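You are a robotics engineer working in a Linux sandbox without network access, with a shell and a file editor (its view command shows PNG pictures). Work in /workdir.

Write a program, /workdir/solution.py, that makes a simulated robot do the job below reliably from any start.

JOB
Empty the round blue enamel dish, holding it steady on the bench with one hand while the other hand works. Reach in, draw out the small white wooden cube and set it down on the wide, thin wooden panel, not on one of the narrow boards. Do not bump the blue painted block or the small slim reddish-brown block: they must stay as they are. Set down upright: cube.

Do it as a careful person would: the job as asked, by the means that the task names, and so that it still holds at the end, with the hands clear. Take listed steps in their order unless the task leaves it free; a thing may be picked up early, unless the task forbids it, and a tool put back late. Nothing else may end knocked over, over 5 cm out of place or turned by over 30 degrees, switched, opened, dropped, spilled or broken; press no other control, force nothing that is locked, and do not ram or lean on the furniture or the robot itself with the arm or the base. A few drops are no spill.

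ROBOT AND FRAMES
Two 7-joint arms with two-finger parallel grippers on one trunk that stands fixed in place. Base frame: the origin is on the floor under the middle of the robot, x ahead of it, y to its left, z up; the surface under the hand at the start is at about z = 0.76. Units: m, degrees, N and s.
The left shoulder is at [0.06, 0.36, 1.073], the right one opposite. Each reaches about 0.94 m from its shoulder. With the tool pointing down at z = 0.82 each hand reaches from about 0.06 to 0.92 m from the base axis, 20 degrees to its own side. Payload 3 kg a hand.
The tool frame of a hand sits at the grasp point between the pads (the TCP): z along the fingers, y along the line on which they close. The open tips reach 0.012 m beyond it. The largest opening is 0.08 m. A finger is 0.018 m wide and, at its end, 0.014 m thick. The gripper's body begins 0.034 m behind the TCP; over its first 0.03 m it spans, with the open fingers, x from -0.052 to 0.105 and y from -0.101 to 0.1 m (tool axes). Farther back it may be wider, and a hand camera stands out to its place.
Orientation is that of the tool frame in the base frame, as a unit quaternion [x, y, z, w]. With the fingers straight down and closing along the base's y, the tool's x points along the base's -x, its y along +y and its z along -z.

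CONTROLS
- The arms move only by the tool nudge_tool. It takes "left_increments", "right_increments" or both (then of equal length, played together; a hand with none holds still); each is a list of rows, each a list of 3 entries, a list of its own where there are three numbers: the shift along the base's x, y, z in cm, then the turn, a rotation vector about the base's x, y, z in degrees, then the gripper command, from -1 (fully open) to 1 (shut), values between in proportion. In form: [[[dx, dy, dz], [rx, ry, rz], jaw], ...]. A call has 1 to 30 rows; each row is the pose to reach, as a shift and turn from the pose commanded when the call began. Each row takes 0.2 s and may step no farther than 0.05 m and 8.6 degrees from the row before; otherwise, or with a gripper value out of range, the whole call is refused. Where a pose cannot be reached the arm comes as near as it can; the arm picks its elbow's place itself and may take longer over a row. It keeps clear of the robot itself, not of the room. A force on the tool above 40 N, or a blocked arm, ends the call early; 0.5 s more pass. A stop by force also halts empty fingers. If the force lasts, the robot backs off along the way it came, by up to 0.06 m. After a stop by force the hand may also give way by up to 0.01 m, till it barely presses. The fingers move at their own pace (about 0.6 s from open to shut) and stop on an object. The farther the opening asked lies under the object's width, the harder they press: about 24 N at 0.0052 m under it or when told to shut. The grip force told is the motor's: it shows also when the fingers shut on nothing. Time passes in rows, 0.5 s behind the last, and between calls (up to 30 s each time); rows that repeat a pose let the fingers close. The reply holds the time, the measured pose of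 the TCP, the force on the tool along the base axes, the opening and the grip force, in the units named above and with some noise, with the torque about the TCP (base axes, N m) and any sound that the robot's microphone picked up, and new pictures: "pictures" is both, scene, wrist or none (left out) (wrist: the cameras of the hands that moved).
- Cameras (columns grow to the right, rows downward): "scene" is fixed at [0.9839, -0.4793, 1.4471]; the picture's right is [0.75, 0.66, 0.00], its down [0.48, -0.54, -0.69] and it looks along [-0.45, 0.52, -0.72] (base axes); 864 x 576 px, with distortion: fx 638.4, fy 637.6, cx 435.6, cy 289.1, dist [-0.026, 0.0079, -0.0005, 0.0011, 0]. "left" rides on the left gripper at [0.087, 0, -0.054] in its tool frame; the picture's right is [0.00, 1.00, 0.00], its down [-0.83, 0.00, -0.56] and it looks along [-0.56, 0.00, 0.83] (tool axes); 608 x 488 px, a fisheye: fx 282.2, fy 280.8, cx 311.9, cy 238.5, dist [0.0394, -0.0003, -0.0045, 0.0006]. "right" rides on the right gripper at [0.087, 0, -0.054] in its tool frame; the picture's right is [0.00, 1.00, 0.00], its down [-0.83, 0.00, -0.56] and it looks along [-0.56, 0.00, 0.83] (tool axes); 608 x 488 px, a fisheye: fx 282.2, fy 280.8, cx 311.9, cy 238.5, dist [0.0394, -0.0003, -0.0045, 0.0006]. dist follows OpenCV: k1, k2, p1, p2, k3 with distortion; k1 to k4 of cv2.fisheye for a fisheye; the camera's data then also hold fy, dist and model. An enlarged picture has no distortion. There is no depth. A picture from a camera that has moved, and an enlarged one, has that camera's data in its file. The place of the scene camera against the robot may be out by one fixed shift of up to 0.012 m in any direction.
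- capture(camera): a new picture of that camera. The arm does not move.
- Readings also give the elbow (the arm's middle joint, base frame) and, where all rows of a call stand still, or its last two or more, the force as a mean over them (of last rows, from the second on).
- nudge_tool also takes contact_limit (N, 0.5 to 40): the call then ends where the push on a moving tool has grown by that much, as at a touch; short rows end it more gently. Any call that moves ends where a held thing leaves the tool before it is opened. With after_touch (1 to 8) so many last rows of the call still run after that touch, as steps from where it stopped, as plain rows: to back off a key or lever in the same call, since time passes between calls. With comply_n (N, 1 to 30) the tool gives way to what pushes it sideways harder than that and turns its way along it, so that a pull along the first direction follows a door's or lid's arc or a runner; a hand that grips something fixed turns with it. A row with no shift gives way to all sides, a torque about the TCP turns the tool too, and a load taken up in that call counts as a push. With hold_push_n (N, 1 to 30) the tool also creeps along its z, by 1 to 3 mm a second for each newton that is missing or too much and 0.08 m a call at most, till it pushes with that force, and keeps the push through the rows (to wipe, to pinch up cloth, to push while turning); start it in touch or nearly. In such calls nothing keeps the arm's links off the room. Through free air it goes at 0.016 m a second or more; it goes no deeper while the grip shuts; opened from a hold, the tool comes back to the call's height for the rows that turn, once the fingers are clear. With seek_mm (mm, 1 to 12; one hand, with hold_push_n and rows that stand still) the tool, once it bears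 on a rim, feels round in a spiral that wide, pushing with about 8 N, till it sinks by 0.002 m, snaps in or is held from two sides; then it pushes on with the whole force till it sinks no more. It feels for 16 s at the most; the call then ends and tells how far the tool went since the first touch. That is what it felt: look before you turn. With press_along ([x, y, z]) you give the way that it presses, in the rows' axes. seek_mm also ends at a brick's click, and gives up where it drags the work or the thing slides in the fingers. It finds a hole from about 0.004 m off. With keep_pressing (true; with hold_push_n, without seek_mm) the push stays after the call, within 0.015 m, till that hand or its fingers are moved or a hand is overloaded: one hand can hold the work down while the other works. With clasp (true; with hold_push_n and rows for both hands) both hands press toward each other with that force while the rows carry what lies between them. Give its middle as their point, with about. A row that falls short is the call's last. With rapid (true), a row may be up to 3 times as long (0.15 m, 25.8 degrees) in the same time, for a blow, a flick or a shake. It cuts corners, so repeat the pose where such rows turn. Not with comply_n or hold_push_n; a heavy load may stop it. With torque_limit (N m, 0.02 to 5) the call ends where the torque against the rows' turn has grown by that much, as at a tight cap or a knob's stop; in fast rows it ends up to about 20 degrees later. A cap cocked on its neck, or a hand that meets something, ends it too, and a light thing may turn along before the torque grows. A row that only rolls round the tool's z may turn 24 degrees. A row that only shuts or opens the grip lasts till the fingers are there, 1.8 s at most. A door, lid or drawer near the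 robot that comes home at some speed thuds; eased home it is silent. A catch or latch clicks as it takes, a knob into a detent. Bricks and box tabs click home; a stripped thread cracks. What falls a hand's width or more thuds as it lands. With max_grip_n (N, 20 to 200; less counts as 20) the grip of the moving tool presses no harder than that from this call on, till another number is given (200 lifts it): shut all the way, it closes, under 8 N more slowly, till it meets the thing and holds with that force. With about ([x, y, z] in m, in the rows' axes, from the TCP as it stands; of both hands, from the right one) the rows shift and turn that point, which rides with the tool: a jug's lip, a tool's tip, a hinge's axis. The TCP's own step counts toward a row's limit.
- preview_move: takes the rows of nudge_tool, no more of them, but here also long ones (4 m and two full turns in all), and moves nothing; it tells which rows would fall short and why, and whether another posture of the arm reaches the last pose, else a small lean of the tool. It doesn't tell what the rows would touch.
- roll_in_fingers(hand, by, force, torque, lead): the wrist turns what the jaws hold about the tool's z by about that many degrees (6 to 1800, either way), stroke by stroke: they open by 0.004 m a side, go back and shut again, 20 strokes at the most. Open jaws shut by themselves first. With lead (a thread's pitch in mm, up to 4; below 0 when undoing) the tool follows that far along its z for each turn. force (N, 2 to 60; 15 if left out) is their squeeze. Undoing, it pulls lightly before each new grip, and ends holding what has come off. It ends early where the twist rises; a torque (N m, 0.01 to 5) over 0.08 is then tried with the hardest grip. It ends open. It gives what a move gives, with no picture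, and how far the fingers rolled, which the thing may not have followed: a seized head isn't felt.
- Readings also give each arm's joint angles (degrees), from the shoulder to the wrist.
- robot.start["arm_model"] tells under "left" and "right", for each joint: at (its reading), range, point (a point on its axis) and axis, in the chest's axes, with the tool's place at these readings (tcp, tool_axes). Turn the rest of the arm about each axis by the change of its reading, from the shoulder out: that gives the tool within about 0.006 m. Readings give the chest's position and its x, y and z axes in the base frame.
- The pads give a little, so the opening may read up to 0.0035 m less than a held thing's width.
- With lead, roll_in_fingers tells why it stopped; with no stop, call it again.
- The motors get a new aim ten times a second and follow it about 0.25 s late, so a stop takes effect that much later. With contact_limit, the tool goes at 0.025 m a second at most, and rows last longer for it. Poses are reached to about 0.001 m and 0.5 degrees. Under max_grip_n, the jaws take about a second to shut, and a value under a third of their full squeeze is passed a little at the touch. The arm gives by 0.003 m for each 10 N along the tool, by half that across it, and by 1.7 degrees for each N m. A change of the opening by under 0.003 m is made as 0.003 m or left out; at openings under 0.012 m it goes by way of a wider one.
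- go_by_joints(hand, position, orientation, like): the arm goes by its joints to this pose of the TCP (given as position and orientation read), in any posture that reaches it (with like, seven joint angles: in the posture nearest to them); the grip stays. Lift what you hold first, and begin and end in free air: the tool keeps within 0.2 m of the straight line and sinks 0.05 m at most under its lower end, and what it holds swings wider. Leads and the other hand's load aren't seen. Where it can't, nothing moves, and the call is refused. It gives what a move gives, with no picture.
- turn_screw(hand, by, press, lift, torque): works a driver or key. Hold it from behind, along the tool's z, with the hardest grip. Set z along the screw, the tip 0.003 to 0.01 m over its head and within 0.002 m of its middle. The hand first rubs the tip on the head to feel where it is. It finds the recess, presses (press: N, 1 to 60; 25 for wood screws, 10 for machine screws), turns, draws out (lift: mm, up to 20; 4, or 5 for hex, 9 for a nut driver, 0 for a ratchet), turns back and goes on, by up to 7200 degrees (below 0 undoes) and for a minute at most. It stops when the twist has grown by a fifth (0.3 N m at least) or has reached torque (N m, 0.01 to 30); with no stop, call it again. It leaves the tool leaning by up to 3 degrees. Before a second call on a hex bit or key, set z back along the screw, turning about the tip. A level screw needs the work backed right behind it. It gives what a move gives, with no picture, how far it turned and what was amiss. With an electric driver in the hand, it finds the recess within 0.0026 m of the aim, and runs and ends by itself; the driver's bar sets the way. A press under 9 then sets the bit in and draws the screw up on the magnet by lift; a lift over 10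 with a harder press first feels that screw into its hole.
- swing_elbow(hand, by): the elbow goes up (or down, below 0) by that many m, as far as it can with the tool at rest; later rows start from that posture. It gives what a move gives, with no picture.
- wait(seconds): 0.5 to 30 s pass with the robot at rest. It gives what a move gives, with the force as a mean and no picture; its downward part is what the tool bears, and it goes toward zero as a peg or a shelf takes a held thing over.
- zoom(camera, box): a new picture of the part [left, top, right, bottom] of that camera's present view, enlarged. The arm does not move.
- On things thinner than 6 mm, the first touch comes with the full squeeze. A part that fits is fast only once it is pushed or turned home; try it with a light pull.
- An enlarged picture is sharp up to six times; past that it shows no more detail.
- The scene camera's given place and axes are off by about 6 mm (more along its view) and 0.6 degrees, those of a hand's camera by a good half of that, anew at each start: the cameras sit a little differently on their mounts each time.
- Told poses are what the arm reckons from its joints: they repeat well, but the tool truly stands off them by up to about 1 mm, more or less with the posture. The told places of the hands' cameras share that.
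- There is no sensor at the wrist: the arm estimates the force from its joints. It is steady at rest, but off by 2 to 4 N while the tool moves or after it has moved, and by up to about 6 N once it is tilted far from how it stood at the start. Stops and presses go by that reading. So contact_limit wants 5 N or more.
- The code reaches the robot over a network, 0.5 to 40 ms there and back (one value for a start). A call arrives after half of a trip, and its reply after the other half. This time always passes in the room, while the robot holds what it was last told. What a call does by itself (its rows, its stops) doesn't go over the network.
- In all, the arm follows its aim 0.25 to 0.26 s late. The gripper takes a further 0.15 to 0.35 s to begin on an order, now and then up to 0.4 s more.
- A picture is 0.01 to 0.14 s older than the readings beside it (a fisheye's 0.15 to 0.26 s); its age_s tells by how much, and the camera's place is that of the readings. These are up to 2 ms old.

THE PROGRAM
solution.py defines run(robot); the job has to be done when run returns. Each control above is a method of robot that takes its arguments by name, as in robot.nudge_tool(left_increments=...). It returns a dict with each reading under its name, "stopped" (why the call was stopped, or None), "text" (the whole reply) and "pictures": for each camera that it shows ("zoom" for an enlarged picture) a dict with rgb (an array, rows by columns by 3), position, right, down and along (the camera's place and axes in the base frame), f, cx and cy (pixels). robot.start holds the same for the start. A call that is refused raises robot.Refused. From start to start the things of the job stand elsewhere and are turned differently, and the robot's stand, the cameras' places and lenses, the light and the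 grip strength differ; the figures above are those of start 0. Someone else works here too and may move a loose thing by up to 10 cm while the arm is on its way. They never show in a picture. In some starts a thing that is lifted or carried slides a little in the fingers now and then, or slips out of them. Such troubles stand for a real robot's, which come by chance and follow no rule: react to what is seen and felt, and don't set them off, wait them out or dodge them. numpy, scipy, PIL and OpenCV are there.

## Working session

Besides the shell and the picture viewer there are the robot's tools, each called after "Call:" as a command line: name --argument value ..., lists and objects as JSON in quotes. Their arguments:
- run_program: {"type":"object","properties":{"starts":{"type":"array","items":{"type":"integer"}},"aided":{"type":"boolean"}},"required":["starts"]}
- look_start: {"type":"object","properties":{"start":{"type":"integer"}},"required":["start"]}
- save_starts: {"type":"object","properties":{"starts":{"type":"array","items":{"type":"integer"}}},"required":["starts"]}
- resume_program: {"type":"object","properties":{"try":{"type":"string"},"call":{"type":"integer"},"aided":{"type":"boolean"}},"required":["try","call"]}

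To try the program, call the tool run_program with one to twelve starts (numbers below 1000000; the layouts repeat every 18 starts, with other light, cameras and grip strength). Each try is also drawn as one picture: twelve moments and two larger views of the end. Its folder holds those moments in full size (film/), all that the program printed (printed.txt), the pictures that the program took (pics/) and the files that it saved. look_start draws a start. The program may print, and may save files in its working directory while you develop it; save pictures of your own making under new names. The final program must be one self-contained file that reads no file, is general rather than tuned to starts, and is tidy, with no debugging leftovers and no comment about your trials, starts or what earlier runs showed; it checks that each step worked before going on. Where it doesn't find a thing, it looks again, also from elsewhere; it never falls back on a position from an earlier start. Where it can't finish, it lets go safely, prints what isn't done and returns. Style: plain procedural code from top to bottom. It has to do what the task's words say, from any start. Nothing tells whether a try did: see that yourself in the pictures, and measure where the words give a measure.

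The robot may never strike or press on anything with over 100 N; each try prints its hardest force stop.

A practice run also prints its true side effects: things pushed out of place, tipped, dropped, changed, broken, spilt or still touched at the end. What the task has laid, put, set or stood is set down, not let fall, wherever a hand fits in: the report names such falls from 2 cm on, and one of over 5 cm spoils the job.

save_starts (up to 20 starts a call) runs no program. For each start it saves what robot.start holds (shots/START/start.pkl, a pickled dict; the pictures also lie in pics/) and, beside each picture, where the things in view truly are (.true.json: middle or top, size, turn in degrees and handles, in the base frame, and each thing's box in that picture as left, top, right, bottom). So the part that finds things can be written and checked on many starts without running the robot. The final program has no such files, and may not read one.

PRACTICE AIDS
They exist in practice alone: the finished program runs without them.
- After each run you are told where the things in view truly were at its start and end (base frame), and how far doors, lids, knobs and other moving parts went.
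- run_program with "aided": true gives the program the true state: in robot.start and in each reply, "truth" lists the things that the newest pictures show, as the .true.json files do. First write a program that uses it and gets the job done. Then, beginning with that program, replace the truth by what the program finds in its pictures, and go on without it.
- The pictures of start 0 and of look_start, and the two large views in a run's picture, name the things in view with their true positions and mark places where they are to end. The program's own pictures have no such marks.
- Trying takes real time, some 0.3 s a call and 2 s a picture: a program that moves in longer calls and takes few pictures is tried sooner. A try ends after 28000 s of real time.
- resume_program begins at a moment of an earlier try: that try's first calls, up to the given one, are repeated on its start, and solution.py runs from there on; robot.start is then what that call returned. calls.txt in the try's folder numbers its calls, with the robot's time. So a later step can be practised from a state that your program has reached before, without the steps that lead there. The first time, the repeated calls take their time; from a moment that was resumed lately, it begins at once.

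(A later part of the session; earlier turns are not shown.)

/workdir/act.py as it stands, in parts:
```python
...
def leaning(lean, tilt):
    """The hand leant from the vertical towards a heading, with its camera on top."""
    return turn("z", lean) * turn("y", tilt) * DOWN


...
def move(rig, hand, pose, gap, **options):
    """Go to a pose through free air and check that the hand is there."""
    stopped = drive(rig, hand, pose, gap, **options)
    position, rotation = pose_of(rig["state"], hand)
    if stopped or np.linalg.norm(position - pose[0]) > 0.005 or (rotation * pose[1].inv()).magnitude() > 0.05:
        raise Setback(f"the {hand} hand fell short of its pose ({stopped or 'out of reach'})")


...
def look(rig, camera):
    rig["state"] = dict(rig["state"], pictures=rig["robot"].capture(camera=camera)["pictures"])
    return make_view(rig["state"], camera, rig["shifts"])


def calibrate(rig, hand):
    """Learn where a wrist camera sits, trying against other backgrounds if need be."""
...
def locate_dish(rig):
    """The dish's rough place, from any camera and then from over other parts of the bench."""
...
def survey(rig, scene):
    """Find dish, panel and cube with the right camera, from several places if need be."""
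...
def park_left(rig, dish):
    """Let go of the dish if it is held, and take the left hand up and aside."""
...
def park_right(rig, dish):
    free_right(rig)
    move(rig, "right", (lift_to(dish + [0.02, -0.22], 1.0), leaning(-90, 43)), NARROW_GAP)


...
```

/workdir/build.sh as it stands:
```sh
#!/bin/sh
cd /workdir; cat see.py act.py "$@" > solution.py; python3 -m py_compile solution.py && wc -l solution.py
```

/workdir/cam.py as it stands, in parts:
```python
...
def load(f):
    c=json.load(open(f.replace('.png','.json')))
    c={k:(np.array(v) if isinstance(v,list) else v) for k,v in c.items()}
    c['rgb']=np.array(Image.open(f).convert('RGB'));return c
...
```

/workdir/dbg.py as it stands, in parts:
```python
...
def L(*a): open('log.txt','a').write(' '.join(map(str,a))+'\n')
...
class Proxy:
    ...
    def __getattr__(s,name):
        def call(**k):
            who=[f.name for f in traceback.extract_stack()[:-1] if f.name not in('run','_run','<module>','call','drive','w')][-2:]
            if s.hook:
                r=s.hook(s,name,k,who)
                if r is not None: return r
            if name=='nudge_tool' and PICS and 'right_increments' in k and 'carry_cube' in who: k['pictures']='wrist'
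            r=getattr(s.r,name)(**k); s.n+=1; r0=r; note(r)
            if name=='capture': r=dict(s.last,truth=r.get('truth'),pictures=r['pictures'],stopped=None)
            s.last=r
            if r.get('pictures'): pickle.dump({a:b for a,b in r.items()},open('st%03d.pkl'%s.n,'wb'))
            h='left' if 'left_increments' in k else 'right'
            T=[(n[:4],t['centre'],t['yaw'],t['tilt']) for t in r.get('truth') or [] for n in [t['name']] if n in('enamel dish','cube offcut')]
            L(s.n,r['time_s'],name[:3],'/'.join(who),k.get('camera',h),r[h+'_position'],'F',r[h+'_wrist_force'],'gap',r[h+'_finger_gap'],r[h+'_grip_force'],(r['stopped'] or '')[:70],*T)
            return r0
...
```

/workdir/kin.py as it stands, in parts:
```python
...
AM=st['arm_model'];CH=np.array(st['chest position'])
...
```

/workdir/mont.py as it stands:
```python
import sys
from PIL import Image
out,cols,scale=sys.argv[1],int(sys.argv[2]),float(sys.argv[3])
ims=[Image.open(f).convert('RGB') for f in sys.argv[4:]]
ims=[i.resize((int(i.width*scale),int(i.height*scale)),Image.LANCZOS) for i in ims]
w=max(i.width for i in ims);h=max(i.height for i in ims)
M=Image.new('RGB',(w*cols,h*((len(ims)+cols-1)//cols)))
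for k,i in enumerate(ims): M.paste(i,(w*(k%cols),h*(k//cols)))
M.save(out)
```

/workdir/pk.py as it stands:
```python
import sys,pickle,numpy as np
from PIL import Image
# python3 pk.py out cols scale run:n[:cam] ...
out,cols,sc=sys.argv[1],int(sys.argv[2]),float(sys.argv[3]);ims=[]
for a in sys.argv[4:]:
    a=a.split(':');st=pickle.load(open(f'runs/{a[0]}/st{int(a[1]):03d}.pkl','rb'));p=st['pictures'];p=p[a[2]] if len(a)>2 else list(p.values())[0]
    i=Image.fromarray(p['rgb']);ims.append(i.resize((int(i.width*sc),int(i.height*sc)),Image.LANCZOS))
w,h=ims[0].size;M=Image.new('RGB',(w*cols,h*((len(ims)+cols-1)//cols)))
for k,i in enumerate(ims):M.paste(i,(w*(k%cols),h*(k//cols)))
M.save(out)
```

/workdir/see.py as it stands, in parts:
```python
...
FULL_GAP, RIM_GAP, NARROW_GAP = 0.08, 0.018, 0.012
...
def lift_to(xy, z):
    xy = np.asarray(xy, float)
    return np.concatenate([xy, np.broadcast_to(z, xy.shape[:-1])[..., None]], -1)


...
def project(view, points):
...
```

Call:
run_program --starts '[204,205]' --aided true

```text
start 204: the program ran to its end; ended at 52 s after 39 calls; force stops 0; side effects: none; picture: runs/012_start204/film.png
truly, at the start (base frame, m): enamel dish middle [0.519, 0.02, 0.778], turned -90.0 degrees; cube offcut middle [0.52, 0.019, 0.784], turned -90.0 degrees; spare panel top top [0.754, 0.02, 0.778], turned -90.0 degrees; painted offcut middle [0.749, 0.159, 0.793], turned -90.0 degrees; slim offcut middle [0.756, -0.122, 0.788], turned -90.0 degrees; yellow tape lock middle [0.696, -0.245, 0.799], slid to 0.0 (shut 0.0, open 0.01); yellow tape measure middle [0.689, -0.285, 0.795], turned 80.0 degrees; sanding block middle [0.699, 0.35, 0.775], turned -5.0 degrees; yellow tape hook middle [0.691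, -0.273, 0.769], slid to -0.0 (shut 0.0, open 0.554); front nail middle [0.849, 0.365, 0.818], slid to 0.0 (shut 0.0, open 0.029); spare panel middle [0.754, 0.02, 0.769], turned -89.0 degrees; red pencil middle [0.829, -0.33, 0.764], turned -10.0 degrees; small try square middle [0.843, -0.47, 0.765], turned 0.0 degrees
truly, at the end (base frame, m): enamel dish middle [0.516, 0.021, 0.778], turned -92.0 degrees; cube offcut middle [0.71, 0.002, 0.798], turned -92.0 degrees; spare panel top top [0.754, 0.02, 0.778], turned -90.0 degrees; painted offcut middle [0.749, 0.159, 0.793], turned -90.0 degrees; slim offcut middle [0.756, -0.122, 0.788], turned -90.0 degrees; yellow tape lock middle [0.696, -0.245, 0.799], slid to 0.0 (shut 0.0, open 0.01); yellow tape measure middle [0.689, -0.285, 0.795], turned 80.0 degrees; yellow tape hook middle [0.691, -0.273, 0.769], slid to -0.0 (shut 0.0, open 0.554); sanding block middle [0.699, 0.35, 0.775], turned -5.0 degrees; front nail middle [0.849, 0.365, 0.818], slid to 0.0 (shut 0.0, open 0.029); spare panel middle [0.754, 0.02, 0.769], turned -89.0 degrees; red pencil middle [0.829, -0.33, 0.764], turned -10.0 degrees; small try square middle [0.843, -0.47, 0.765], turned 0.0 degrees; middle nail middle [0.909, 0.365, 0.818], slid to 0.0 (shut 0.0, open 0.029); nailed block middle [0.909, 0.365, 0.782], turned 0.0 degrees
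truly, parts that move: yellow tape lock slides from 0 (shut) to 10 (open) mm: 0 at the start, 0 to 0 on the way, 0 at the end; yellow tape hook slides from 0 (shut) to 554 (open) mm: -0 at the start, -0 to -0 on the way, -0 at the end; front nail slides from 0 (shut) to 29 (open) mm: 0 at the start, 0 to 0 on the way, 0 at the end; sundries drawer slides from 0 (shut) to 320 (open) mm: 0 at the start, 0 to 0 on the way, 0 at the end; tool drawer slides from 0 (shut) to 320 (open) mm: 0 at the start, 0 to 0 on the way, 0 at the end; middle nail slides from 0 (shut) to 29 (open) mm: 0 at the start, 0 to 0 on the way, 0 at the end
The dish is empty and the cube stands on the panel.

start 205: the program ran to its end; ended at 81 s after 63 calls; force stops 0; side effects: offcut tipped; picture: runs/012_start205/film.png
truly, at the start (base frame, m): enamel dish middle [0.481, -0.03, 0.778], turned -90.0 degrees; cube offcut middle [0.482, -0.031, 0.784], turned -90.0 degrees; spare panel top top [0.716, -0.03, 0.778], turned -90.0 degrees; painted offcut middle [0.711, 0.109, 0.793], turned -90.0 degrees; slim offcut middle [0.718, -0.172, 0.788], turned -90.0 degrees; yellow tape lock middle [0.658, -0.295, 0.799], slid to 0.0 (shut 0.0, open 0.01); sanding block middle [0.661, 0.3, 0.775], turned -5.0 degrees; yellow tape measure middle [0.651, -0.335, 0.795], turned 80.0 degrees; yellow tape hook middle [0.653, -0.323, 0.769], slid to -0.0 (shut 0.0, open 0.554); front nail middle [0.811, 0.315, 0.818], slid to 0.0 (shut 0.0, open 0.029); middle nail middle [0.871, 0.315, 0.818], slid to 0.0 (shut 0.0, open 0.029); nailed block middle [0.871, 0.315, 0.782], turned 0.0 degrees; spare panel middle [0.716, -0.03, 0.769], turned -89.0 degrees; back nail middle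 [0.931, 0.315, 0.818], slid to 0.0 (shut 0.0, open 0.029)
truly, at the end (base frame, m): enamel dish middle [0.48, -0.031, 0.778], turned -91.0 degrees; cube offcut middle [0.674, -0.042, 0.798], turned -178.0 degrees; spare panel top top [0.716, -0.03, 0.778], turned -90.0 degrees; painted offcut middle [0.711, 0.109, 0.793], turned -90.0 degrees; slim offcut middle [0.718, -0.172, 0.788], turned -90.0 degrees; yellow tape lock middle [0.658, -0.295, 0.799], slid to 0.0 (shut 0.0, open 0.01); yellow tape measure middle [0.651, -0.335, 0.795], turned 80.0 degrees; yellow tape hook middle [0.653, -0.323, 0.769], slid to -0.0 (shut 0.0, open 0.554); sanding block middle [0.661, 0.3, 0.775], turned -5.0 degrees; front nail middle [0.811, 0.315, 0.818], slid to 0.0 (shut 0.0, open 0.029); spare panel middle [0.716, -0.03, 0.769], turned -89.0 degrees; red pencil middle [0.791, -0.38, 0.764], turned -10.0 degrees; middle nail middle [0.871, 0.315, 0.818], slid to 0.0 (shut 0.0, open 0.029); small try square middle [0.843, -0.52, 0.765], turned 0.0 degrees; sundries drawer middle [0.593, -0.01, 0.632], slid to 0.0 (shut 0.0, open 0.32); nailed block middle [0.871, 0.315, 0.782], turned 0.0 degrees
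truly, parts that move: yellow tape lock slides from 0 (shut) to 10 (open) mm: 0 at the start, 0 to 0 on the way, 0 at the end; yellow tape hook slides from 0 (shut) to 554 (open) mm: -0 at the start, -0 to -0 on the way, -0 at the end; front nail slides from 0 (shut) to 29 (open) mm: 0 at the start, 0 to 0 on the way, 0 at the end; middle nail slides from 0 (shut) to 29 (open) mm: 0 at the start, 0 to 0 on the way, 0 at the end; back nail slides from 0 (shut) to 29 (open) mm: 0 at the start, 0 to 0 on the way, 0 at the end; sundries drawer slides from 0 (shut) to 320 (open) mm: 0 at the start, 0 to 0 on the way, 0 at the end
Trying again: the right hand fell short of its pose (stopped in row 3 (right hand): the held thing left the tool; the commanded pose is now the measured one)
Trying again: the right hand fell short of its pose (stopped in row 3 (right hand): the held thing left the tool; the commanded pose is now the measured one)
The dish is empty and the cube stands on the panel.
```

```bash
cd /workdir && grep -n -E "carry_cube|take_cube|plan_|find_cube" runs/012_start205/log.txt | cut -c1-330; echo; grep -n -E "carry_cube|take_cube|plan_" runs/012_start204/log.txt | cut -c1-300; cat runs/011_start205/calls.txt | sed -n 20,70p | tr '\n' ';'
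```

```text
14:    find_cube ([-2.0, 1.0], 0.804, [6.5, 97.0, 181.0, 279.5]) 0.0s
15:    plan_pinch 53 0.1s
33:    find_cube ([-2.1, 1.1], 0.804, [6.0, 96.5, 180.0, 279.5]) 0.0s
34:19 23.8 nud take_cube/move right [0.4863, -0.1495, 0.9122] F [-0.8, -0.1, 3.1] gap 0.0522 0.1  ('enam', [0.481, -0.03, 0.778], -90.0, 0) ('cube', [0.482, -0.031, 0.784], -90.0, 0)
35:20 25.1 nud take_cube/move right [0.4826, -0.0886, 0.84] F [-2.5, -0.7, 1.5] gap 0.0522 0.0  ('enam', [0.481, -0.03, 0.778], -90.0, 0) ('cube', [0.482, -0.031, 0.784], -91.0, 0)
38:    find_cube ([-2.4, -0.3], 0.804, [5.5, 96.5, 180.5, 279.0]) 0.1s
39:22 26.2 nud take_cube/move right [0.4818, -0.0673, 0.8207] F [-2.0, 0.1, 0.7] gap 0.0522 0.0  ('enam', [0.48, -0.03, 0.778], -91.0, 0) ('cube', [0.481, -0.031, 0.784], -91.0, 0)
40:23 28.5 nud take_cube/reach_in right [0.4796, -0.0375, 0.7938] F [-3.2, 0.4, 3.3] gap 0.0522 0.2  ('enam', [0.481, -0.03, 0.778], -91.0, 0) ('cube', [0.482, -0.031, 0.784], -91.0, 0)
41:24 30.0 nud take_cube/set_gap right [0.48, -0.0372, 0.7938] F [-1.2, -1.3, 2.1] gap 0.0392 28.1  ('enam', [0.481, -0.03, 0.778], -91.0, 0) ('cube', [0.481, -0.03, 0.784], -92.0, 0)
42:    take_cube {'pose': ([0.4799, -0.0373, 0.794], 49), 'gap': 0.0511, 'lean': -87.0, 'depth': 0.01, 'room': 0.0031, 'merit': 0.9529} 11.1s
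43:    plan_landing ([0.6704, -0.0491, 0.808], -90.0) 0.1s
44:    plan_route [[0.481, -0.0593, 0.838], [0.5305, -0.0967, 0.838], [0.6704, -0.0491, 0.838]] 0.2s
45:25 31.6 nud carry_cube/move right [0.4805, -0.0595, 0.8376] F [-1.0, 1.5, 1.4] gap 0.0192 0.0 stopped in row 3 (right hand): the held thing left the tool; the comma ('enam', [0.48, -0.03, 0.778], -91.0, 0) ('cube', [0.478, -0.046, 0.784], -178.0, 90)
54:    find_cube ([-3.1, -0.3], 0.804, [2.5, 90.0, 180.5, 270.5]) 0.0s
55:31 38.2 nud take_cube/move right [0.4791, -0.1549, 0.9324] F [-1.9, -0.7, 1.7] gap 0.0507 0.0  ('enam', [0.481, -0.03, 0.778], -91.0, 0) ('cube', [0.479, -0.046, 0.784], -178.0, 90)
56:32 39.5 nud take_cube/move right [0.4777, -0.0999, 0.8538] F [-0.9, -0.7, 2.0] gap 0.0507 0.1  ('enam', [0.48, -0.03, 0.778], -91.0, 0) ('cube', [0.478, -0.046, 0.784], -178.0, 90)
59:    find_cube ([-2.5, -1.1], 0.804, [2.5, 91.5, 181.5, 273.5]) 0.0s
60:34 40.5 nud take_cube/move right [0.4771, -0.0834, 0.8291] F [-1.6, 1.1, 2.7] gap 0.0507 0.0  ('enam', [0.48, -0.03, 0.778], -91.0, 0) ('cube', [0.478, -0.046, 0.784], -178.0, 90)
61:35 42.8 nud take_cube/reach_in right [0.4752, -0.0524, 0.8035] F [-1.8, 0.2, 2.4] gap 0.0507 0.2  ('enam', [0.48, -0.031, 0.778], -91.0, 0) ('cube', [0.478, -0.046, 0.784], -178.0, 90)
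62:36 44.3 nud take_cube/set_gap right [0.4752, -0.0525, 0.803] F [-1.8, -1.4, 0.9] gap 0.0396 27.7  ('enam', [0.48, -0.031, 0.778], -91.0, 0) ('cube', [0.477, -0.046, 0.784], -177.0, 90)
63:    take_cube {'pose': ([0.4757, -0.0531, 0.803], 49), 'gap': 0.0496, 'lean': -88.0, 'depth': 0.001, 'room': 0.0052, 'merit': 0.8905} 10.7s
64:    plan_landing ([0.6689, -0.0496, 0.817], -90.0) 0.1s
65:    plan_route [[0.4757, -0.0531, 0.847], [0.5268, -0.1322, 0.847], [0.6689, -0.0496, 0.847]] 0.2s
66:37 45.6 nud carry_cube/move right [0.4756, -0.0535, 0.8472] F [-2.1, 1.0, 2.7] gap 0.0 18.7 stopped in row 3 (right hand): the held thing left the tool; the comma ('enam', [0.48, -0.031, 0.778], -91.0, 0) ('cube', [0.478, -0.049, 0.784], -180.0, 90)
75:    find_cube ([-2.3, -0.2], 0.804, [-0.5, 90.0, 181.5, 270.0]) 0.0s
76:43 52.2 nud take_cube/move right [0.4762, -0.1518, 0.9325] F [-2.8, 1.2, 2.4] gap 0.0511 0.1  ('enam', [0.48, -0.031, 0.778], -91.0, 0) ('cube', [0.478, -0.049, 0.784], -180.0, 90)
77:44 53.6 nud take_cube/move right [0.4754, -0.0964, 0.8544] F [-2.0, -0.5, 1.4] gap 0.0511 0.0  ('enam', [0.48, -0.031, 0.778], -91.0, 0) ('cube', [0.478, -0.049, 0.784], -180.0, 90)
80:    find_cube ([-3.5, 0.1], 0.804, [0.5, 89.5, 181.0, 270.5]) 0.0s
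81:46 54.6 nud take_cube/move right [0.475, -0.0764, 0.8325] F [-2.3, -0.5, 1.6] gap 0.0511 0.1  ('enam', [0.48, -0.031, 0.778], -91.0, 0) ('cube', [0.477, -0.049, 0.784], -180.0, 90)
82:47 57.0 nud take_cube/reach_in right [0.4737, -0.0489, 0.8025] F [-1.6, 0.5, 3.1] gap 0.0511 0.1  ('enam', [0.48, -0.031, 0.778], -91.0, 0) ('cube', [0.477, -0.049, 0.784], -180.0, 90)
83:48 58.5 nud take_cube/set_gap right [0.4736, -0.0489, 0.8026] F [-1.6, 0.4, 3.4] gap 0.0396 27.5  ('enam', [0.48, -0.031, 0.778], -91.0, 0) ('cube', [0.476, -0.048, 0.784], -177.0, 90)
84:    take_cube {'pose': ([0.4745, -0.0489, 0.803], 43), 'gap': 0.0494, 'lean': -89.25, 'depth': 0.001, 'room': 0.0065, 'merit': 0.8989} 10.9s
85:    plan_landing ([0.6709, -0.0432, 0.817], -90.0) 0.1s
86:    plan_route [[0.4745, -0.0489, 0.847], [0.5247, -0.1275, 0.847], [0.6709, -0.0432, 0.847]] 0.2s
87:49 59.8 nud carry_cube/move right [0.4749, -0.049, 0.8471] F [-2.0, -1.2, 0.4] gap 0.0396 28.1  ('enam', [0.48, -0.031, 0.778], -91.0, 0) ('cube', [0.477, -0.048, 0.829], -177.0, 90)
88:50 61.4 nud carry_cube/move right [0.5251, -0.1273, 0.8468] F [-2.4, 0.4, 1.4] gap 0.0396 27.8  ('enam', [0.48, -0.031, 0.778], -91.0, 0) ('cube', [0.527, -0.127, 0.829], -177.0, 90)
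89:51 63.5 nud carry_cube/move right [0.6708, -0.0433, 0.8475] F [-2.4, 0.5, 2.6] gap 0.0396 28.0  ('enam', [0.48, -0.031, 0.778], -91.0, 0) ('cube', [0.673, -0.042, 0.829], -178.0, 90)
90:52 65.7 nud do_job/carry_cube right [0.6714, -0.043, 0.8165] F [-2.3, -0.5, 1.3] gap 0.0396 27.7 stopped in row 2 (right hand): the force on the tool changed by as muc ('enam', [0.48, -0.031, 0.778], -91.0, 0) ('cube', [0.674, -0.042, 0.798], -178.0, 90)
91:53 67.2 nud carry_cube/set_gap right [0.6714, -0.043, 0.8165] F [-2.5, -0.5, 1.0] gap 0.0577 0.0  ('enam', [0.48, -0.031, 0.778], -91.0, 0) ('cube', [0.674, -0.042, 0.798], -178.0, 90)
99:    find_cube ([-3.3, -0.5], 0.8180000000000001, [2.5, 91.0, 182.5, 272.5]) 0.0s

15:    plan_pinch 37 0.1s
34:19 23.6 nud take_cube/move right [0.5182, -0.1, 0.9172] F [-1.9, 2.1, 1.5] gap 0.0511 0.0  ('enam', [0.516, 0.021, 0.778], -91.0, 0) ('cube', [0.517, 0.021, 0.784], -91.0, 0)
35:20 25.1 nud take_cube/move right [0.518, -0.0392, 0.8453] F [-1.6, 1.9, 1.2] gap 0.0511 0.0  ('enam', [0.516, 0.021, 0.778], -92.0, 0) ('cube', [0.517, 0.021, 0.784], -91.0, 0)
39:22 26.2 nud take_cube/move right [0.5186, -0.0188, 0.8252] F [-0.3, 3.3, 1.6] gap 0.0511 0.1  ('enam', [0.516, 0.021, 0.778], -92.0, 0) ('cube', [0.517, 0.021, 0.784], -91.0, 0)
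40:23 28.5 nud take_cube/reach_in right [0.5174, 0.0116, 0.7989] F [-2.0, 1.4, 1.4] gap 0.0511 0.1  ('enam', [0.516, 0.021, 0.778], -92.0, 0) ('cube', [0.517, 0.021, 0.784], -91.0, 0)
41:24 30.0 nud take_cube/set_gap right [0.5174, 0.0115, 0.7989] F [-2.0, 1.5, 1.4] gap 0.0394 24.2  ('enam', [0.516, 0.021, 0.778], -92.0, 0) ('cube', [0.517, 0.021, 0.784], -90.0, 0)
42:    take_cube {'pose': ([0.5175, 0.0115, 0.799], 49), 'gap': 0.0509, 'lean': -88.75, 'depth': 0.005, 'room': 0.0069, 'merit': 0.9789} 12.5s
43:    plan_landing ([0.7091, -0.0074, 0.813], -90.0) 0.1s
44:    plan_route [[0.518, -0.0105, 0.843], [0.5675, -0.0897, 0.843], [0.7091, -0.0074, 0.843]] 0.2s
45:25 31.4 nud carry_cube/move right [0.5176, -0.0104, 0.8431] F [-1.5, 3.5, 0.1] gap 0.0394 24.2  ('enam', [0.516, 0.021, 0.778], -92.0, 0) ('cube', [0.518, -0.001, 0.828], -90.0, 0)
46:26 32.9 nud carry_cube/move right [0.5678, -0.09, 0.8428] F [-1.6, 1.3, 0.2] gap 0.0394 23.6  ('enam', [0.516, 0.021, 0.778], -92.0, 0) ('cube', [0.568, -0.08, 0.828], -90.0, 0)
47:27 35.0 nud carry_cube/move right [0.7087, -0.0075, 0.843] F [-2.9, 2.4, -0.1] gap 0.0394 23.8  ('enam', [0.516, 0.021, 0.778], -92.0, 0) ('cube', [0.709, 0.002, 0.828], -91.0, 1)
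48:28 37.2 nud do_job/carry_cube right [0.7097, -0.0074, 0.8129] F [0.6, 1.5, 2.7] gap 0.0394 23.6 stopped in row 2 (right hand): the force on the tool changed by as muc ('enam', [0.516, 0.021, 0.778], -92.0, 0) ('cube', [0.71, 0.002, 0.798], -92.0, 0)
49:29 38.7 nud carry_cube/set_gap right [0.7097, -0.0074, 0.8129] F [0.3, 1.5, 2.3] gap 0.0585 0.0  ('enam', [0.516, 0.021, 0.778], -92.0, 0) ('cube', [0.71, 0.002, 0.798], -92.0, 0)
20 25.2 s nudge_tool;21 25.2 s capture;22 26.3 s nudge_tool;23 28.6 s nudge_tool;24 30.1 s nudge_tool;25 31.5 s nudge_tool;26 33.0 s nudge_tool;27 34.5 s nudge_tool;28 34.5 s capture;29 36.8 s nudge_tool;30 36.8 s capture;31 38.0 s nudge_tool;32 39.3 s nudge_tool;33 39.3 s capture;34 40.4 s nudge_tool;35 42.7 s nudge_tool;36 44.5 s nudge_tool;37 45.8 s nudge_tool;38 47.3 s nudge_tool;39 48.8 s nudge_tool;40 48.8 s capture;41 50.9 s nudge_tool;42 51.0 s capture;43 52.2 s nudge_tool;44 53.5 s nudge_tool;45 53.5 s capture;46 54.5 s nudge_tool;47 56.9 s nudge_tool;48 58.4 s nudge_tool;49 59.7 s nudge_tool;50 61.3 s nudge_tool;51 62.8 s nudge_tool;52 62.8 s capture;53 65.1 s nudge_tool;54 65.1 s capture;55 66.3 s nudge_tool;56 67.6 s nudge_tool;57 67.7 s capture;58 68.7 s nudge_tool;59 71.0 s nudge_tool;60 72.3 s nudge_tool;61 73.7 s nudge_tool;62 75.2 s nudge_tool;63 76.8 s nudge_tool;64 76.8 s capture;65 79.1 s nudge_tool;66 79.1 s capture;67 80.3 s nudge_tool;68 81.6 s nudge_tool;69 81.6 s capture;70 82.7 s nudge_tool;
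```

```bash
cd /workdir && cat kin.py; cat > x1.py <<'E'


def zoom_at(rig, camera, point, size=0.045):
    view = look(rig, camera)
    centre = project(view, point)
    half = view["f"] * size / np.linalg.norm(point - view["position"])
    r = rig["robot"].zoom(camera=camera, box=[int(v) for v in (*(centre - half), *(centre + half))])
    L('zoom', {k: (v if k != 'rgb' else v.shape) for k, v in r['pictures']['zoom'].items()}, list(r.keys()), r['text'][:300])


def do_job(rig, scene):
    for hand in ("left", "right"):
        calibrate(rig, hand)
    scene["dish"] = locate_dish(rig)
    park_left(rig, scene["dish"])
    survey(rig, scene)
    c = lift_to(scene["cube"]["centre"], 0.785)
    zoom_at(rig, "right", c)
    zoom_at(rig, "left", c)
    zoom_at(rig, "scene", c)
    for off in ((0.07, -0.18, 0.245), (0, -0.19, 0.12), (-0.11, -0.16, 0.12), (0.11, -0.16, 0.12)):
        move(rig, "right", (c + off, leaning(-90, 43)), NARROW_GAP)
        zoom_at(rig, "right", c)
    park_right(rig, scene["dish"])
    for off in ((0, 0.19, 0.12), (-0.11, 0.16, 0.12), (0.11, 0.16, 0.12)):
        move(rig, "left", (c + off, leaning(90, 43)), NARROW_GAP)
        zoom_at(rig, "left", c)
E
./build.sh dbg.py x1.py
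```

```text
import pickle, numpy as np
from geo import Rot,Rz,Ry,Rx,DOWN
from scipy.optimize import least_squares
st=pickle.load(open('shots/0/start.pkl','rb'))
AM=st['arm_model'];CH=np.array(st['chest position'])
def fk(hand,q):
    m=AM[hand];R=np.eye(3);t=np.zeros(3);pts=[];axs=[]
    for a,p,ax,qq in zip(m['at'],m['point'],m['axis'],q):
        p=np.array(p);ax=np.array(ax);pts.append(R@p+t+CH);axs.append(R@ax)
        Q=Rot.from_rotvec(ax/np.linalg.norm(ax)*np.radians(qq-a)).as_matrix()
        t=t+R@(p-Q@p);R=R@Q
    return R@np.array(m['tcp'])+t+CH,R@np.array(m['tool_axes']).T,np.array(pts),np.array(axs)
def track(hand,q,p1,R1,n=25):
    lim=np.array(AM[hand]['range']);q=np.array(q,float);p0,R0,_,_=fk(hand,q);R0=Rot.from_matrix(R0);rv=(R1*R0.inv()).as_rotvec()
    for i in range(1,n+1):
        p=p0+(p1-p0)*i/n;R=Rot.from_rotvec(rv*i/n)*R0
        for _ in range(3):
            pc,Rc,pts,axs=fk(hand,q)
            e=np.r_[p-pc,0.3*(R*Rot.from_matrix(Rc).inv()).as_rotvec()]
            J=np.vstack([np.cross(axs,pc-pts).T,0.3*axs.T])
            w=np.clip(np.minimum(q-lim[:,0],lim[:,1]-q)/25,0.05,1)
            q=np.clip(q+np.degrees(w*(J.T@np.linalg.solve((J*w)@J.T+1e-5*np.eye(6),e))),lim[:,0],lim[:,1])
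    pc,Rc,pts,axs=fk(hand,q)
    return q,np.linalg.norm(pc-p1),np.degrees((R1*Rot.from_matrix(Rc).inv()).magnitude()),pts
if __name__=='__main__':
  for d in ([.35,.02],[.436,.02],[.48,-.03],[.5,.07],[.6,-.03],[.6,.06],[.68,-.08]):
    d=np.array(d+[0])
    for name,hand,p,Rs in (('hold near','left',[.034,.047,.8],[Rz(-37)*Rx(-21)*DOWN,Rz(-37)*Rx(-21)*Ry(-57)*Rz(180)*DOWN]),
        ('hold far','left',[-.034,.047,.8],[Rz(37)*Rx(-21)*DOWN,Rz(37)*Rx(-21)*Ry(57)*DOWN]),
        ('cube','right',[0,0,.8],[Rz(-90)*DOWN,Rz(-90)*Ry(45)*DOWN])):
        q=AM[hand]['at']
        if name=='hold near': Rs=[Rz(70)*DOWN,Rz(143)*DOWN,Rs[1]]
        for k,R in enumerate(Rs): q,e,ea,pts=track(hand,q,d+p+[0,0,0.12],R)
        q,e,ea,pts=track(hand,q,d+p,R)
        print(d[:2],name,np.round(q),'err %.3f %.1f'%(e,ea),'wrist',np.round(pts[5]-d,2),'elbow',np.round(pts[3]-d,2))
770 solution.py
```

Call:
run_program --starts '[205]' --aided true

```text
start 205: the program crashed; ended at 9 s after 8 calls; force stops 0; side effects: none; picture: runs/013_start205/film.png
truly, at the start (base frame, m): enamel dish middle [0.481, -0.03, 0.778], turned -90.0 degrees; cube offcut middle [0.482, -0.031, 0.784], turned -90.0 degrees; spare panel top top [0.716, -0.03, 0.778], turned -90.0 degrees; painted offcut middle [0.711, 0.109, 0.793], turned -90.0 degrees; slim offcut middle [0.718, -0.172, 0.788], turned -90.0 degrees; yellow tape lock middle [0.658, -0.295, 0.799], slid to 0.0 (shut 0.0, open 0.01); sanding block middle [0.661, 0.3, 0.775], turned -5.0 degrees; yellow tape measure middle [0.651, -0.335, 0.795], turned 80.0 degrees; yellow tape hook middle [0.653, -0.323, 0.769], slid to -0.0 (shut 0.0, open 0.554); front nail middle [0.811, 0.315, 0.818], slid to 0.0 (shut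 0.0, open 0.029); middle nail middle [0.871, 0.315, 0.818], slid to 0.0 (shut 0.0, open 0.029); nailed block middle [0.871, 0.315, 0.782], turned 0.0 degrees; spare panel middle [0.716, -0.03, 0.769], turned -89.0 degrees; back nail middle [0.931, 0.315, 0.818], slid to 0.0 (shut 0.0, open 0.029)
truly, at the end (base frame, m): enamel dish middle [0.481, -0.03, 0.778], turned -90.0 degrees; cube offcut middle [0.482, -0.031, 0.784], turned -90.0 degrees; spare panel top top [0.716, -0.03, 0.778], turned -90.0 degrees; painted offcut middle [0.711, 0.109, 0.793], turned -90.0 degrees; slim offcut middle [0.718, -0.172, 0.788], turned -90.0 degrees; spare panel middle [0.716, -0.03, 0.769], turned -89.0 degrees; sanding block middle [0.661, 0.3, 0.775], turned -5.0 degrees; yellow tape lock middle [0.658, -0.295, 0.799], slid to 0.0 (shut 0.0, open 0.01); yellow tape measure middle [0.651, -0.335, 0.795], turned 80.0 degrees; yellow tape hook middle [0.653, -0.323, 0.769], slid to -0.0 (shut 0.0, open 0.554); front nail middle [0.811, 0.315, 0.818], slid to 0.0 (shut 0.0, open 0.029); middle nail middle [0.871, 0.315, 0.818], slid to 0.0 (shut 0.0, open 0.029); nailed block middle [0.871, 0.315, 0.782], turned 0.0 degrees; planed board middle [0.896, -0.03, 0.775], turned -91.0 degrees
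truly, parts that move: yellow tape lock slides from 0 (shut) to 10 (open) mm: 0 at the start, 0 to 0 on the way, 0 at the end; yellow tape hook slides from 0 (shut) to 554 (open) mm: -0 at the start, -0 to -0 on the way, -0 at the end; front nail slides from 0 (shut) to 29 (open) mm: 0 at the start, 0 to 0 on the way, 0 at the end; middle nail slides from 0 (shut) to 29 (open) mm: 0 at the start, 0 to 0 on the way, 0 at the end; back nail slides from 0 (shut) to 29 (open) mm: 0 at the start, 0 to 0 on the way, 0 at the end; sundries drawer slides from 0 (shut) to 320 (open) mm: 0 at the start, 0 to 0 on the way, 0 at the end
Traceback (most recent call last):
  File "solution.py", line 743, in run
    _run(p)
    ~~~~^^^
  File "solution.py", line 687, in run
    do_job(rig, scene)
    ~~~~~~^^^^^^^^^^^^
  File "solution.py", line 761, in do_job
    zoom_at(rig, "right", c)
    ~~~~~~~^^^^^^^^^^^^^^^^^
  File "solution.py", line 750, in zoom_at
    r = rig["robot"].zoom(camera=camera, box=[int(v) for v in (*(centre - half), *(centre + half))])
  File "solution.py", line 721, in call
    L(s.n,r['time_s'],name[:3],'/'.join(who),k.get('camera',h),r[h+'_position'],'F',r[h+'_wrist_force'],'gap',r[h+'_finger_gap'],r[h+'_grip_force'],(r['stopped'] or '')[:70],*T)
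          ~^^^^^^^^^^
KeyError: 'time_s'
```

```bash
cd /workdir && python3 - <<'E'
s=open('dbg.py').read()
s=s.replace("if name=='capture': r=dict(","if name=='preview_move':\n                L(s.n,'preview',{a:b for a,b in r.items() if a not in('truth','pictures')}); return r\n            if name in('capture','zoom'): r=dict(")
open('dbg.py','w').write(s)
s=open('x1.py').read()
s+='''    park_left(rig, scene["dish"])
    rig["robot"].preview_move(right_increments=[[[0, 0, -10], [0, 0, 0], 0], [[5, 0, -10], [-70, 0, 0], 0]])
    rig["robot"].preview_move(right_increments=[[[0, 0, -10], [0, 0, 0], 0], [[60, 0, -10], [-70, 0, 0], 0]])
'''
open('x1.py','w').write(s)
E
./build.sh dbg.py x1.py
```

```text
775 solution.py
```

Call:
run_program --starts '[205]' --aided true

```text
start 205: the program ran to its end; ended at 28 s after 38 calls; force stops 0; side effects: none; picture: runs/014_start205/film.png
truly, at the start (base frame, m): enamel dish middle [0.481, -0.03, 0.778], turned -90.0 degrees; cube offcut middle [0.482, -0.031, 0.784], turned -90.0 degrees; spare panel top top [0.716, -0.03, 0.778], turned -90.0 degrees; painted offcut middle [0.711, 0.109, 0.793], turned -90.0 degrees; slim offcut middle [0.718, -0.172, 0.788], turned -90.0 degrees; yellow tape lock middle [0.658, -0.295, 0.799], slid to 0.0 (shut 0.0, open 0.01); sanding block middle [0.661, 0.3, 0.775], turned -5.0 degrees; yellow tape measure middle [0.651, -0.335, 0.795], turned 80.0 degrees; yellow tape hook middle [0.653, -0.323, 0.769], slid to -0.0 (shut 0.0, open 0.554); front nail middle [0.811, 0.315, 0.818], slid to 0.0 (shut 0.0, open 0.029); middle nail middle [0.871, 0.315, 0.818], slid to 0.0 (shut 0.0, open 0.029); nailed block middle [0.871, 0.315, 0.782], turned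 0.0 degrees; spare panel middle [0.716, -0.03, 0.769], turned -89.0 degrees; back nail middle [0.931, 0.315, 0.818], slid to 0.0 (shut 0.0, open 0.029)
truly, at the end (base frame, m): enamel dish middle [0.481, -0.03, 0.778], turned -90.0 degrees; cube offcut middle [0.482, -0.031, 0.784], turned -90.0 degrees; spare panel top top [0.716, -0.03, 0.778], turned -90.0 degrees; painted offcut middle [0.711, 0.109, 0.793], turned -90.0 degrees; slim offcut middle [0.718, -0.172, 0.788], turned -90.0 degrees; yellow tape lock middle [0.658, -0.295, 0.799], slid to 0.0 (shut 0.0, open 0.01); yellow tape measure middle [0.651, -0.335, 0.795], turned 80.0 degrees; yellow tape hook middle [0.653, -0.323, 0.769], slid to -0.0 (shut 0.0, open 0.554); sanding block middle [0.661, 0.3, 0.775], turned -5.0 degrees; front nail middle [0.811, 0.315, 0.818], slid to 0.0 (shut 0.0, open 0.029); spare panel middle [0.716, -0.03, 0.769], turned -89.0 degrees; red pencil middle [0.791, -0.38, 0.764], turned -10.0 degrees; middle nail middle [0.871, 0.315, 0.818], slid to 0.0 (shut 0.0, open 0.029); small try square middle [0.843, -0.52, 0.765], turned 0.0 degrees; sundries drawer middle [0.593, -0.01, 0.632], slid to 0.0 (shut 0.0, open 0.32); nailed block middle [0.871, 0.315, 0.782], turned 0.0 degrees
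truly, parts that move: yellow tape lock slides from 0 (shut) to 10 (open) mm: 0 at the start, 0 to 0 on the way, 0 at the end; yellow tape hook slides from 0 (shut) to 554 (open) mm: -0 at the start, -0 to -0 on the way, -0 at the end; front nail slides from 0 (shut) to 29 (open) mm: 0 at the start, 0 to 0 on the way, 0 at the end; middle nail slides from 0 (shut) to 29 (open) mm: 0 at the start, 0 to 0 on the way, 0 at the end; back nail slides from 0 (shut) to 29 (open) mm: 0 at the start, 0 to 0 on the way, 0 at the end; sundries drawer slides from 0 (shut) to 320 (open) mm: 0 at the start, 0 to 0 on the way, 0 at the end
The dish is empty and the cube stands on the panel.
```

```bash
cd /workdir && grep -E "^zoom" runs/014_start205/log.txt | head -2 | cut -c1-900; grep preview runs/014_start205/log.txt | cut -c1-900; N=$(grep -E "^[0-9]+ [0-9.]+ zoo" runs/014_start205/log.txt | awk '{print "014_start205:"$1}'); python3 pk.py pics/m.png 5 0.55 $N; python3 -c "
from PIL import Image; print(Image.open('pics/m.png').size)"
```

```text
zoom {'position': array([ 0.476 , -0.0445,  1.0279]), 'right': array([ 1.    , -0.0034, -0.0016]), 'down': array([-0.0036, -0.9885, -0.1516]), 'along': array([-0.0011,  0.1516, -0.9885]), 'f': 1576.9, 'cx': 264.7, 'cy': 156.9, 'age_s': 0.207, 'rgb': (608, 608, 3)} ['stopped', 'text', '5.59 times; it has an f, cx and cy of its own', 'truth', 'pictures'] 5.59 times; it has an f, cx and cy of its own
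zoom {'position': array([0.4721, 0.2295, 1.096 ]), 'right': array([-0.6663,  0.6642, -0.339 ]), 'down': array([ 0.7437,  0.5596, -0.3656]), 'along': array([-0.0531, -0.4957, -0.8669]), 'f': 2268.1, 'cx': 733.5, 'cy': 458.9, 'age_s': 0.216, 'rgb': (608, 608, 3)} ['stopped', 'text', '8.04 times; it has an f, cx and cy of its own', 'truth', 'pictures'] 8.04 times; it has an f, cx and cy of its own
36 preview {'stopped': None, 'text': 'every row is in reach', 'every row is in reach': ''}
37 preview {'stopped': None, 'text': 'right hand would fall short: row 2 (row 2: the arm is stretched; short by 0.241 m and 28.0 degrees; no clear posture reaches the last pose from here)', 'right hand would fall short': 'row 2 (row 2: the arm is stretched; short by 0.241 m and 28.0 degrees; no clear posture reaches the last pose from here)'}
(1670, 668)
```

View /workdir/pics/m.png

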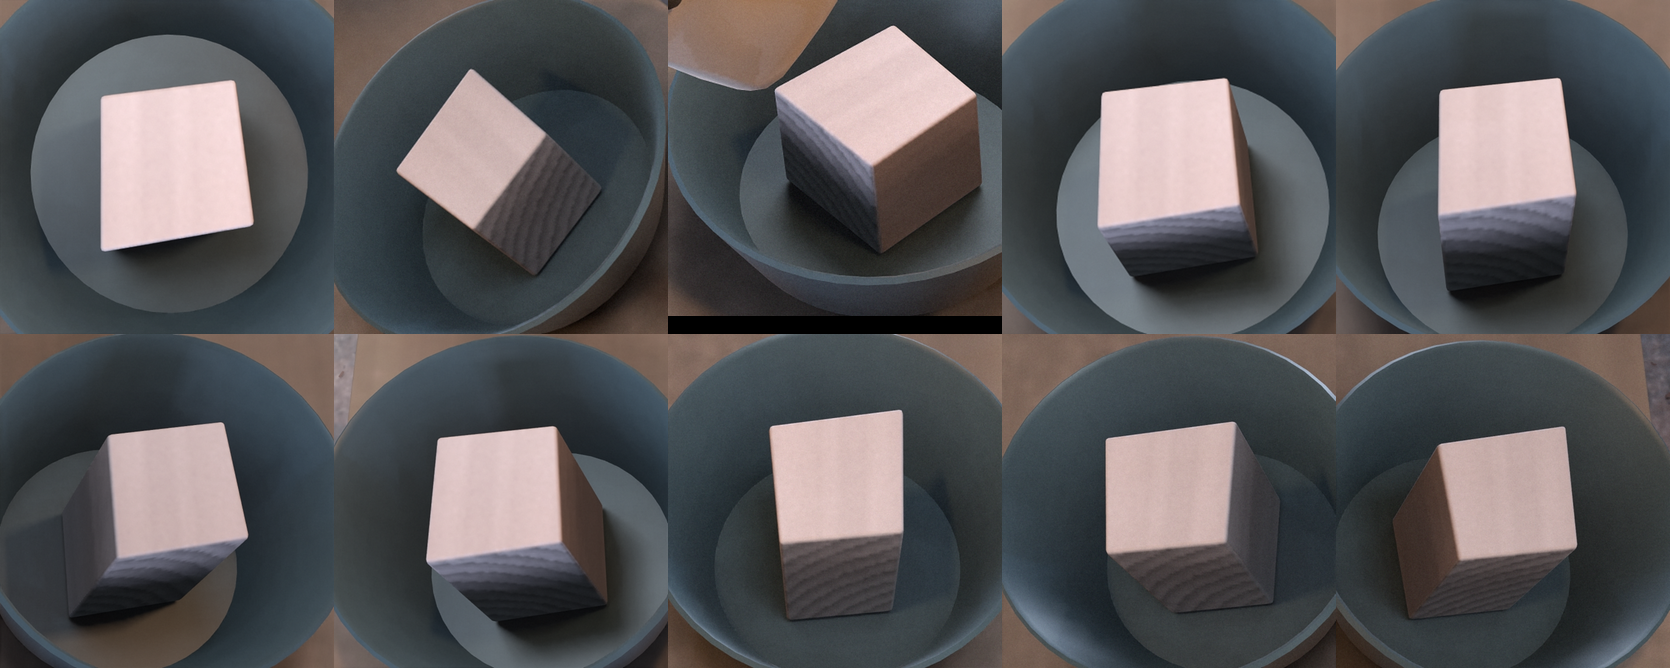

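```bash
cd /workdir && python3 - <<'E'
import json,glob,pickle,numpy as np
from kin import *
print(AM['right']['range'],AM['right']['at'])
for s in range(18):
    T={}
    for f in glob.glob(f'shots/{s}/pics/*.true.json'):
        d=json.load(open(f)); d=d if isinstance(d,list) else d.get('things',d)
        for t in d: T[t['name']]=t
    if s==0: print([(n,np.round(np.array(t.get('centre') or t.get('top'))-[*T['enamel dish']['centre'][:2],0],3).tolist(),t.get('size')) for n,t in T.items()])
    print(s,T['enamel dish']['centre'],[(n,t.get('centre') or t.get('top')) for n,t in T.items() if 'bench' in n or 'sundries' in n])
E
```

```text
[[-164.0, 164.0], [-99.0, 99.0], [-164.0, 164.0], [6.0, 174.0], [-164.0, 164.0], [-33.0, 179.0], [-209.0, 119.0]] [7.08, 1.25, 4.71, 126.76, -0.15, 51.99, 11.83]
[('enamel dish', [0.0, 0.0, 0.778], [0.12, 0.117, 0.036]), ('cube offcut', [0.001, -0.001, 0.784], [0.044, 0.039, 0.04]), ('spare panel top', [0.235, 0.0, 0.778], [0.44, 0.19]), ('painted offcut', [0.23, 0.139, 0.793], [0.113, 0.062, 0.03]), ('slim offcut', [0.237, -0.142, 0.788], [0.077, 0.03, 0.02]), ('yellow tape lock', [0.177, -0.265, 0.799], None), ('yellow tape measure', [0.17, -0.305, 0.795], [0.072, 0.035, 0.07]), ('yellow tape hook', [0.172, -0.293, 0.769], None), ('sanding block', [0.18, 0.33, 0.775], [0.11, 0.062, 0.03]), ('spare panel', [0.235, 0.0, 0.769], [0.48, 0.215, 0.018]), ('red pencil', [0.31, -0.35, 0.764], [0.17, 0.009, 0.007]), ('front nail', [0.33, 0.345, 0.818], None), ('small try square', [0.293, -0.527, 0.765], [0.285, 0.12, 0.016]), ('middle nail', [0.39, 0.345, 0.818], None), ('felt waxing block', [0.435, -0.3, 0.774], [0.052, 0.042, 0.028]), ('nailed block', [0.39, 0.345, 0.782], [0.2, 0.06, 0.045])]
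0 [0.5, 0.007, 0.778] []
1 [0.52, -0.03, 0.778] [('sundries drawer', [0.593, -0.01, 0.632])]
2 [0.588, -0.03, 0.778] []
3 [0.555, 0.02, 0.778] [('sundries drawer', [0.643, 0.04, 0.632])]
4 [0.595, 0.02, 0.778] [('sundries drawer', [0.593, 0.04, 0.632])]
5 [0.484, 0.02, 0.778] []
6 [0.519, 0.02, 0.778] [('sundries drawer', [0.593, 0.04, 0.632])]
7 [0.481, -0.03, 0.778] []
8 [0.6, 0.06, 0.778] []
9 [0.5, 0.071, 0.778] [('sundries drawer', [0.543, 0.04, 0.632])]
10 [0.55, -0.025, 0.778] [('sundries drawer', [0.593, 0.04, 0.632])]
11 [0.498, 0.07, 0.778] []
12 [0.453, 0.02, 0.778] []
13 [0.6, -0.023, 0.778] [('sundries drawer', [0.643, 0.04, 0.632])]
14 [0.436, 0.02, 0.778] []
15 [0.453, 0.07, 0.778] []
16 [0.473, 0.02, 0.778] [('sundries drawer', [0.593, 0.04, 0.632])]
17 [0.466, 0.02, 0.778] []
```

```bash
cd /workdir && python3 mont.py pics/m.png 4 0.7 runs/011_start20{0,1,2,3,4,5,6,7,8,9}/pics/005_right.png runs/011_start21{0,1}/pics/005_right.png
```

```text
(no output)
```

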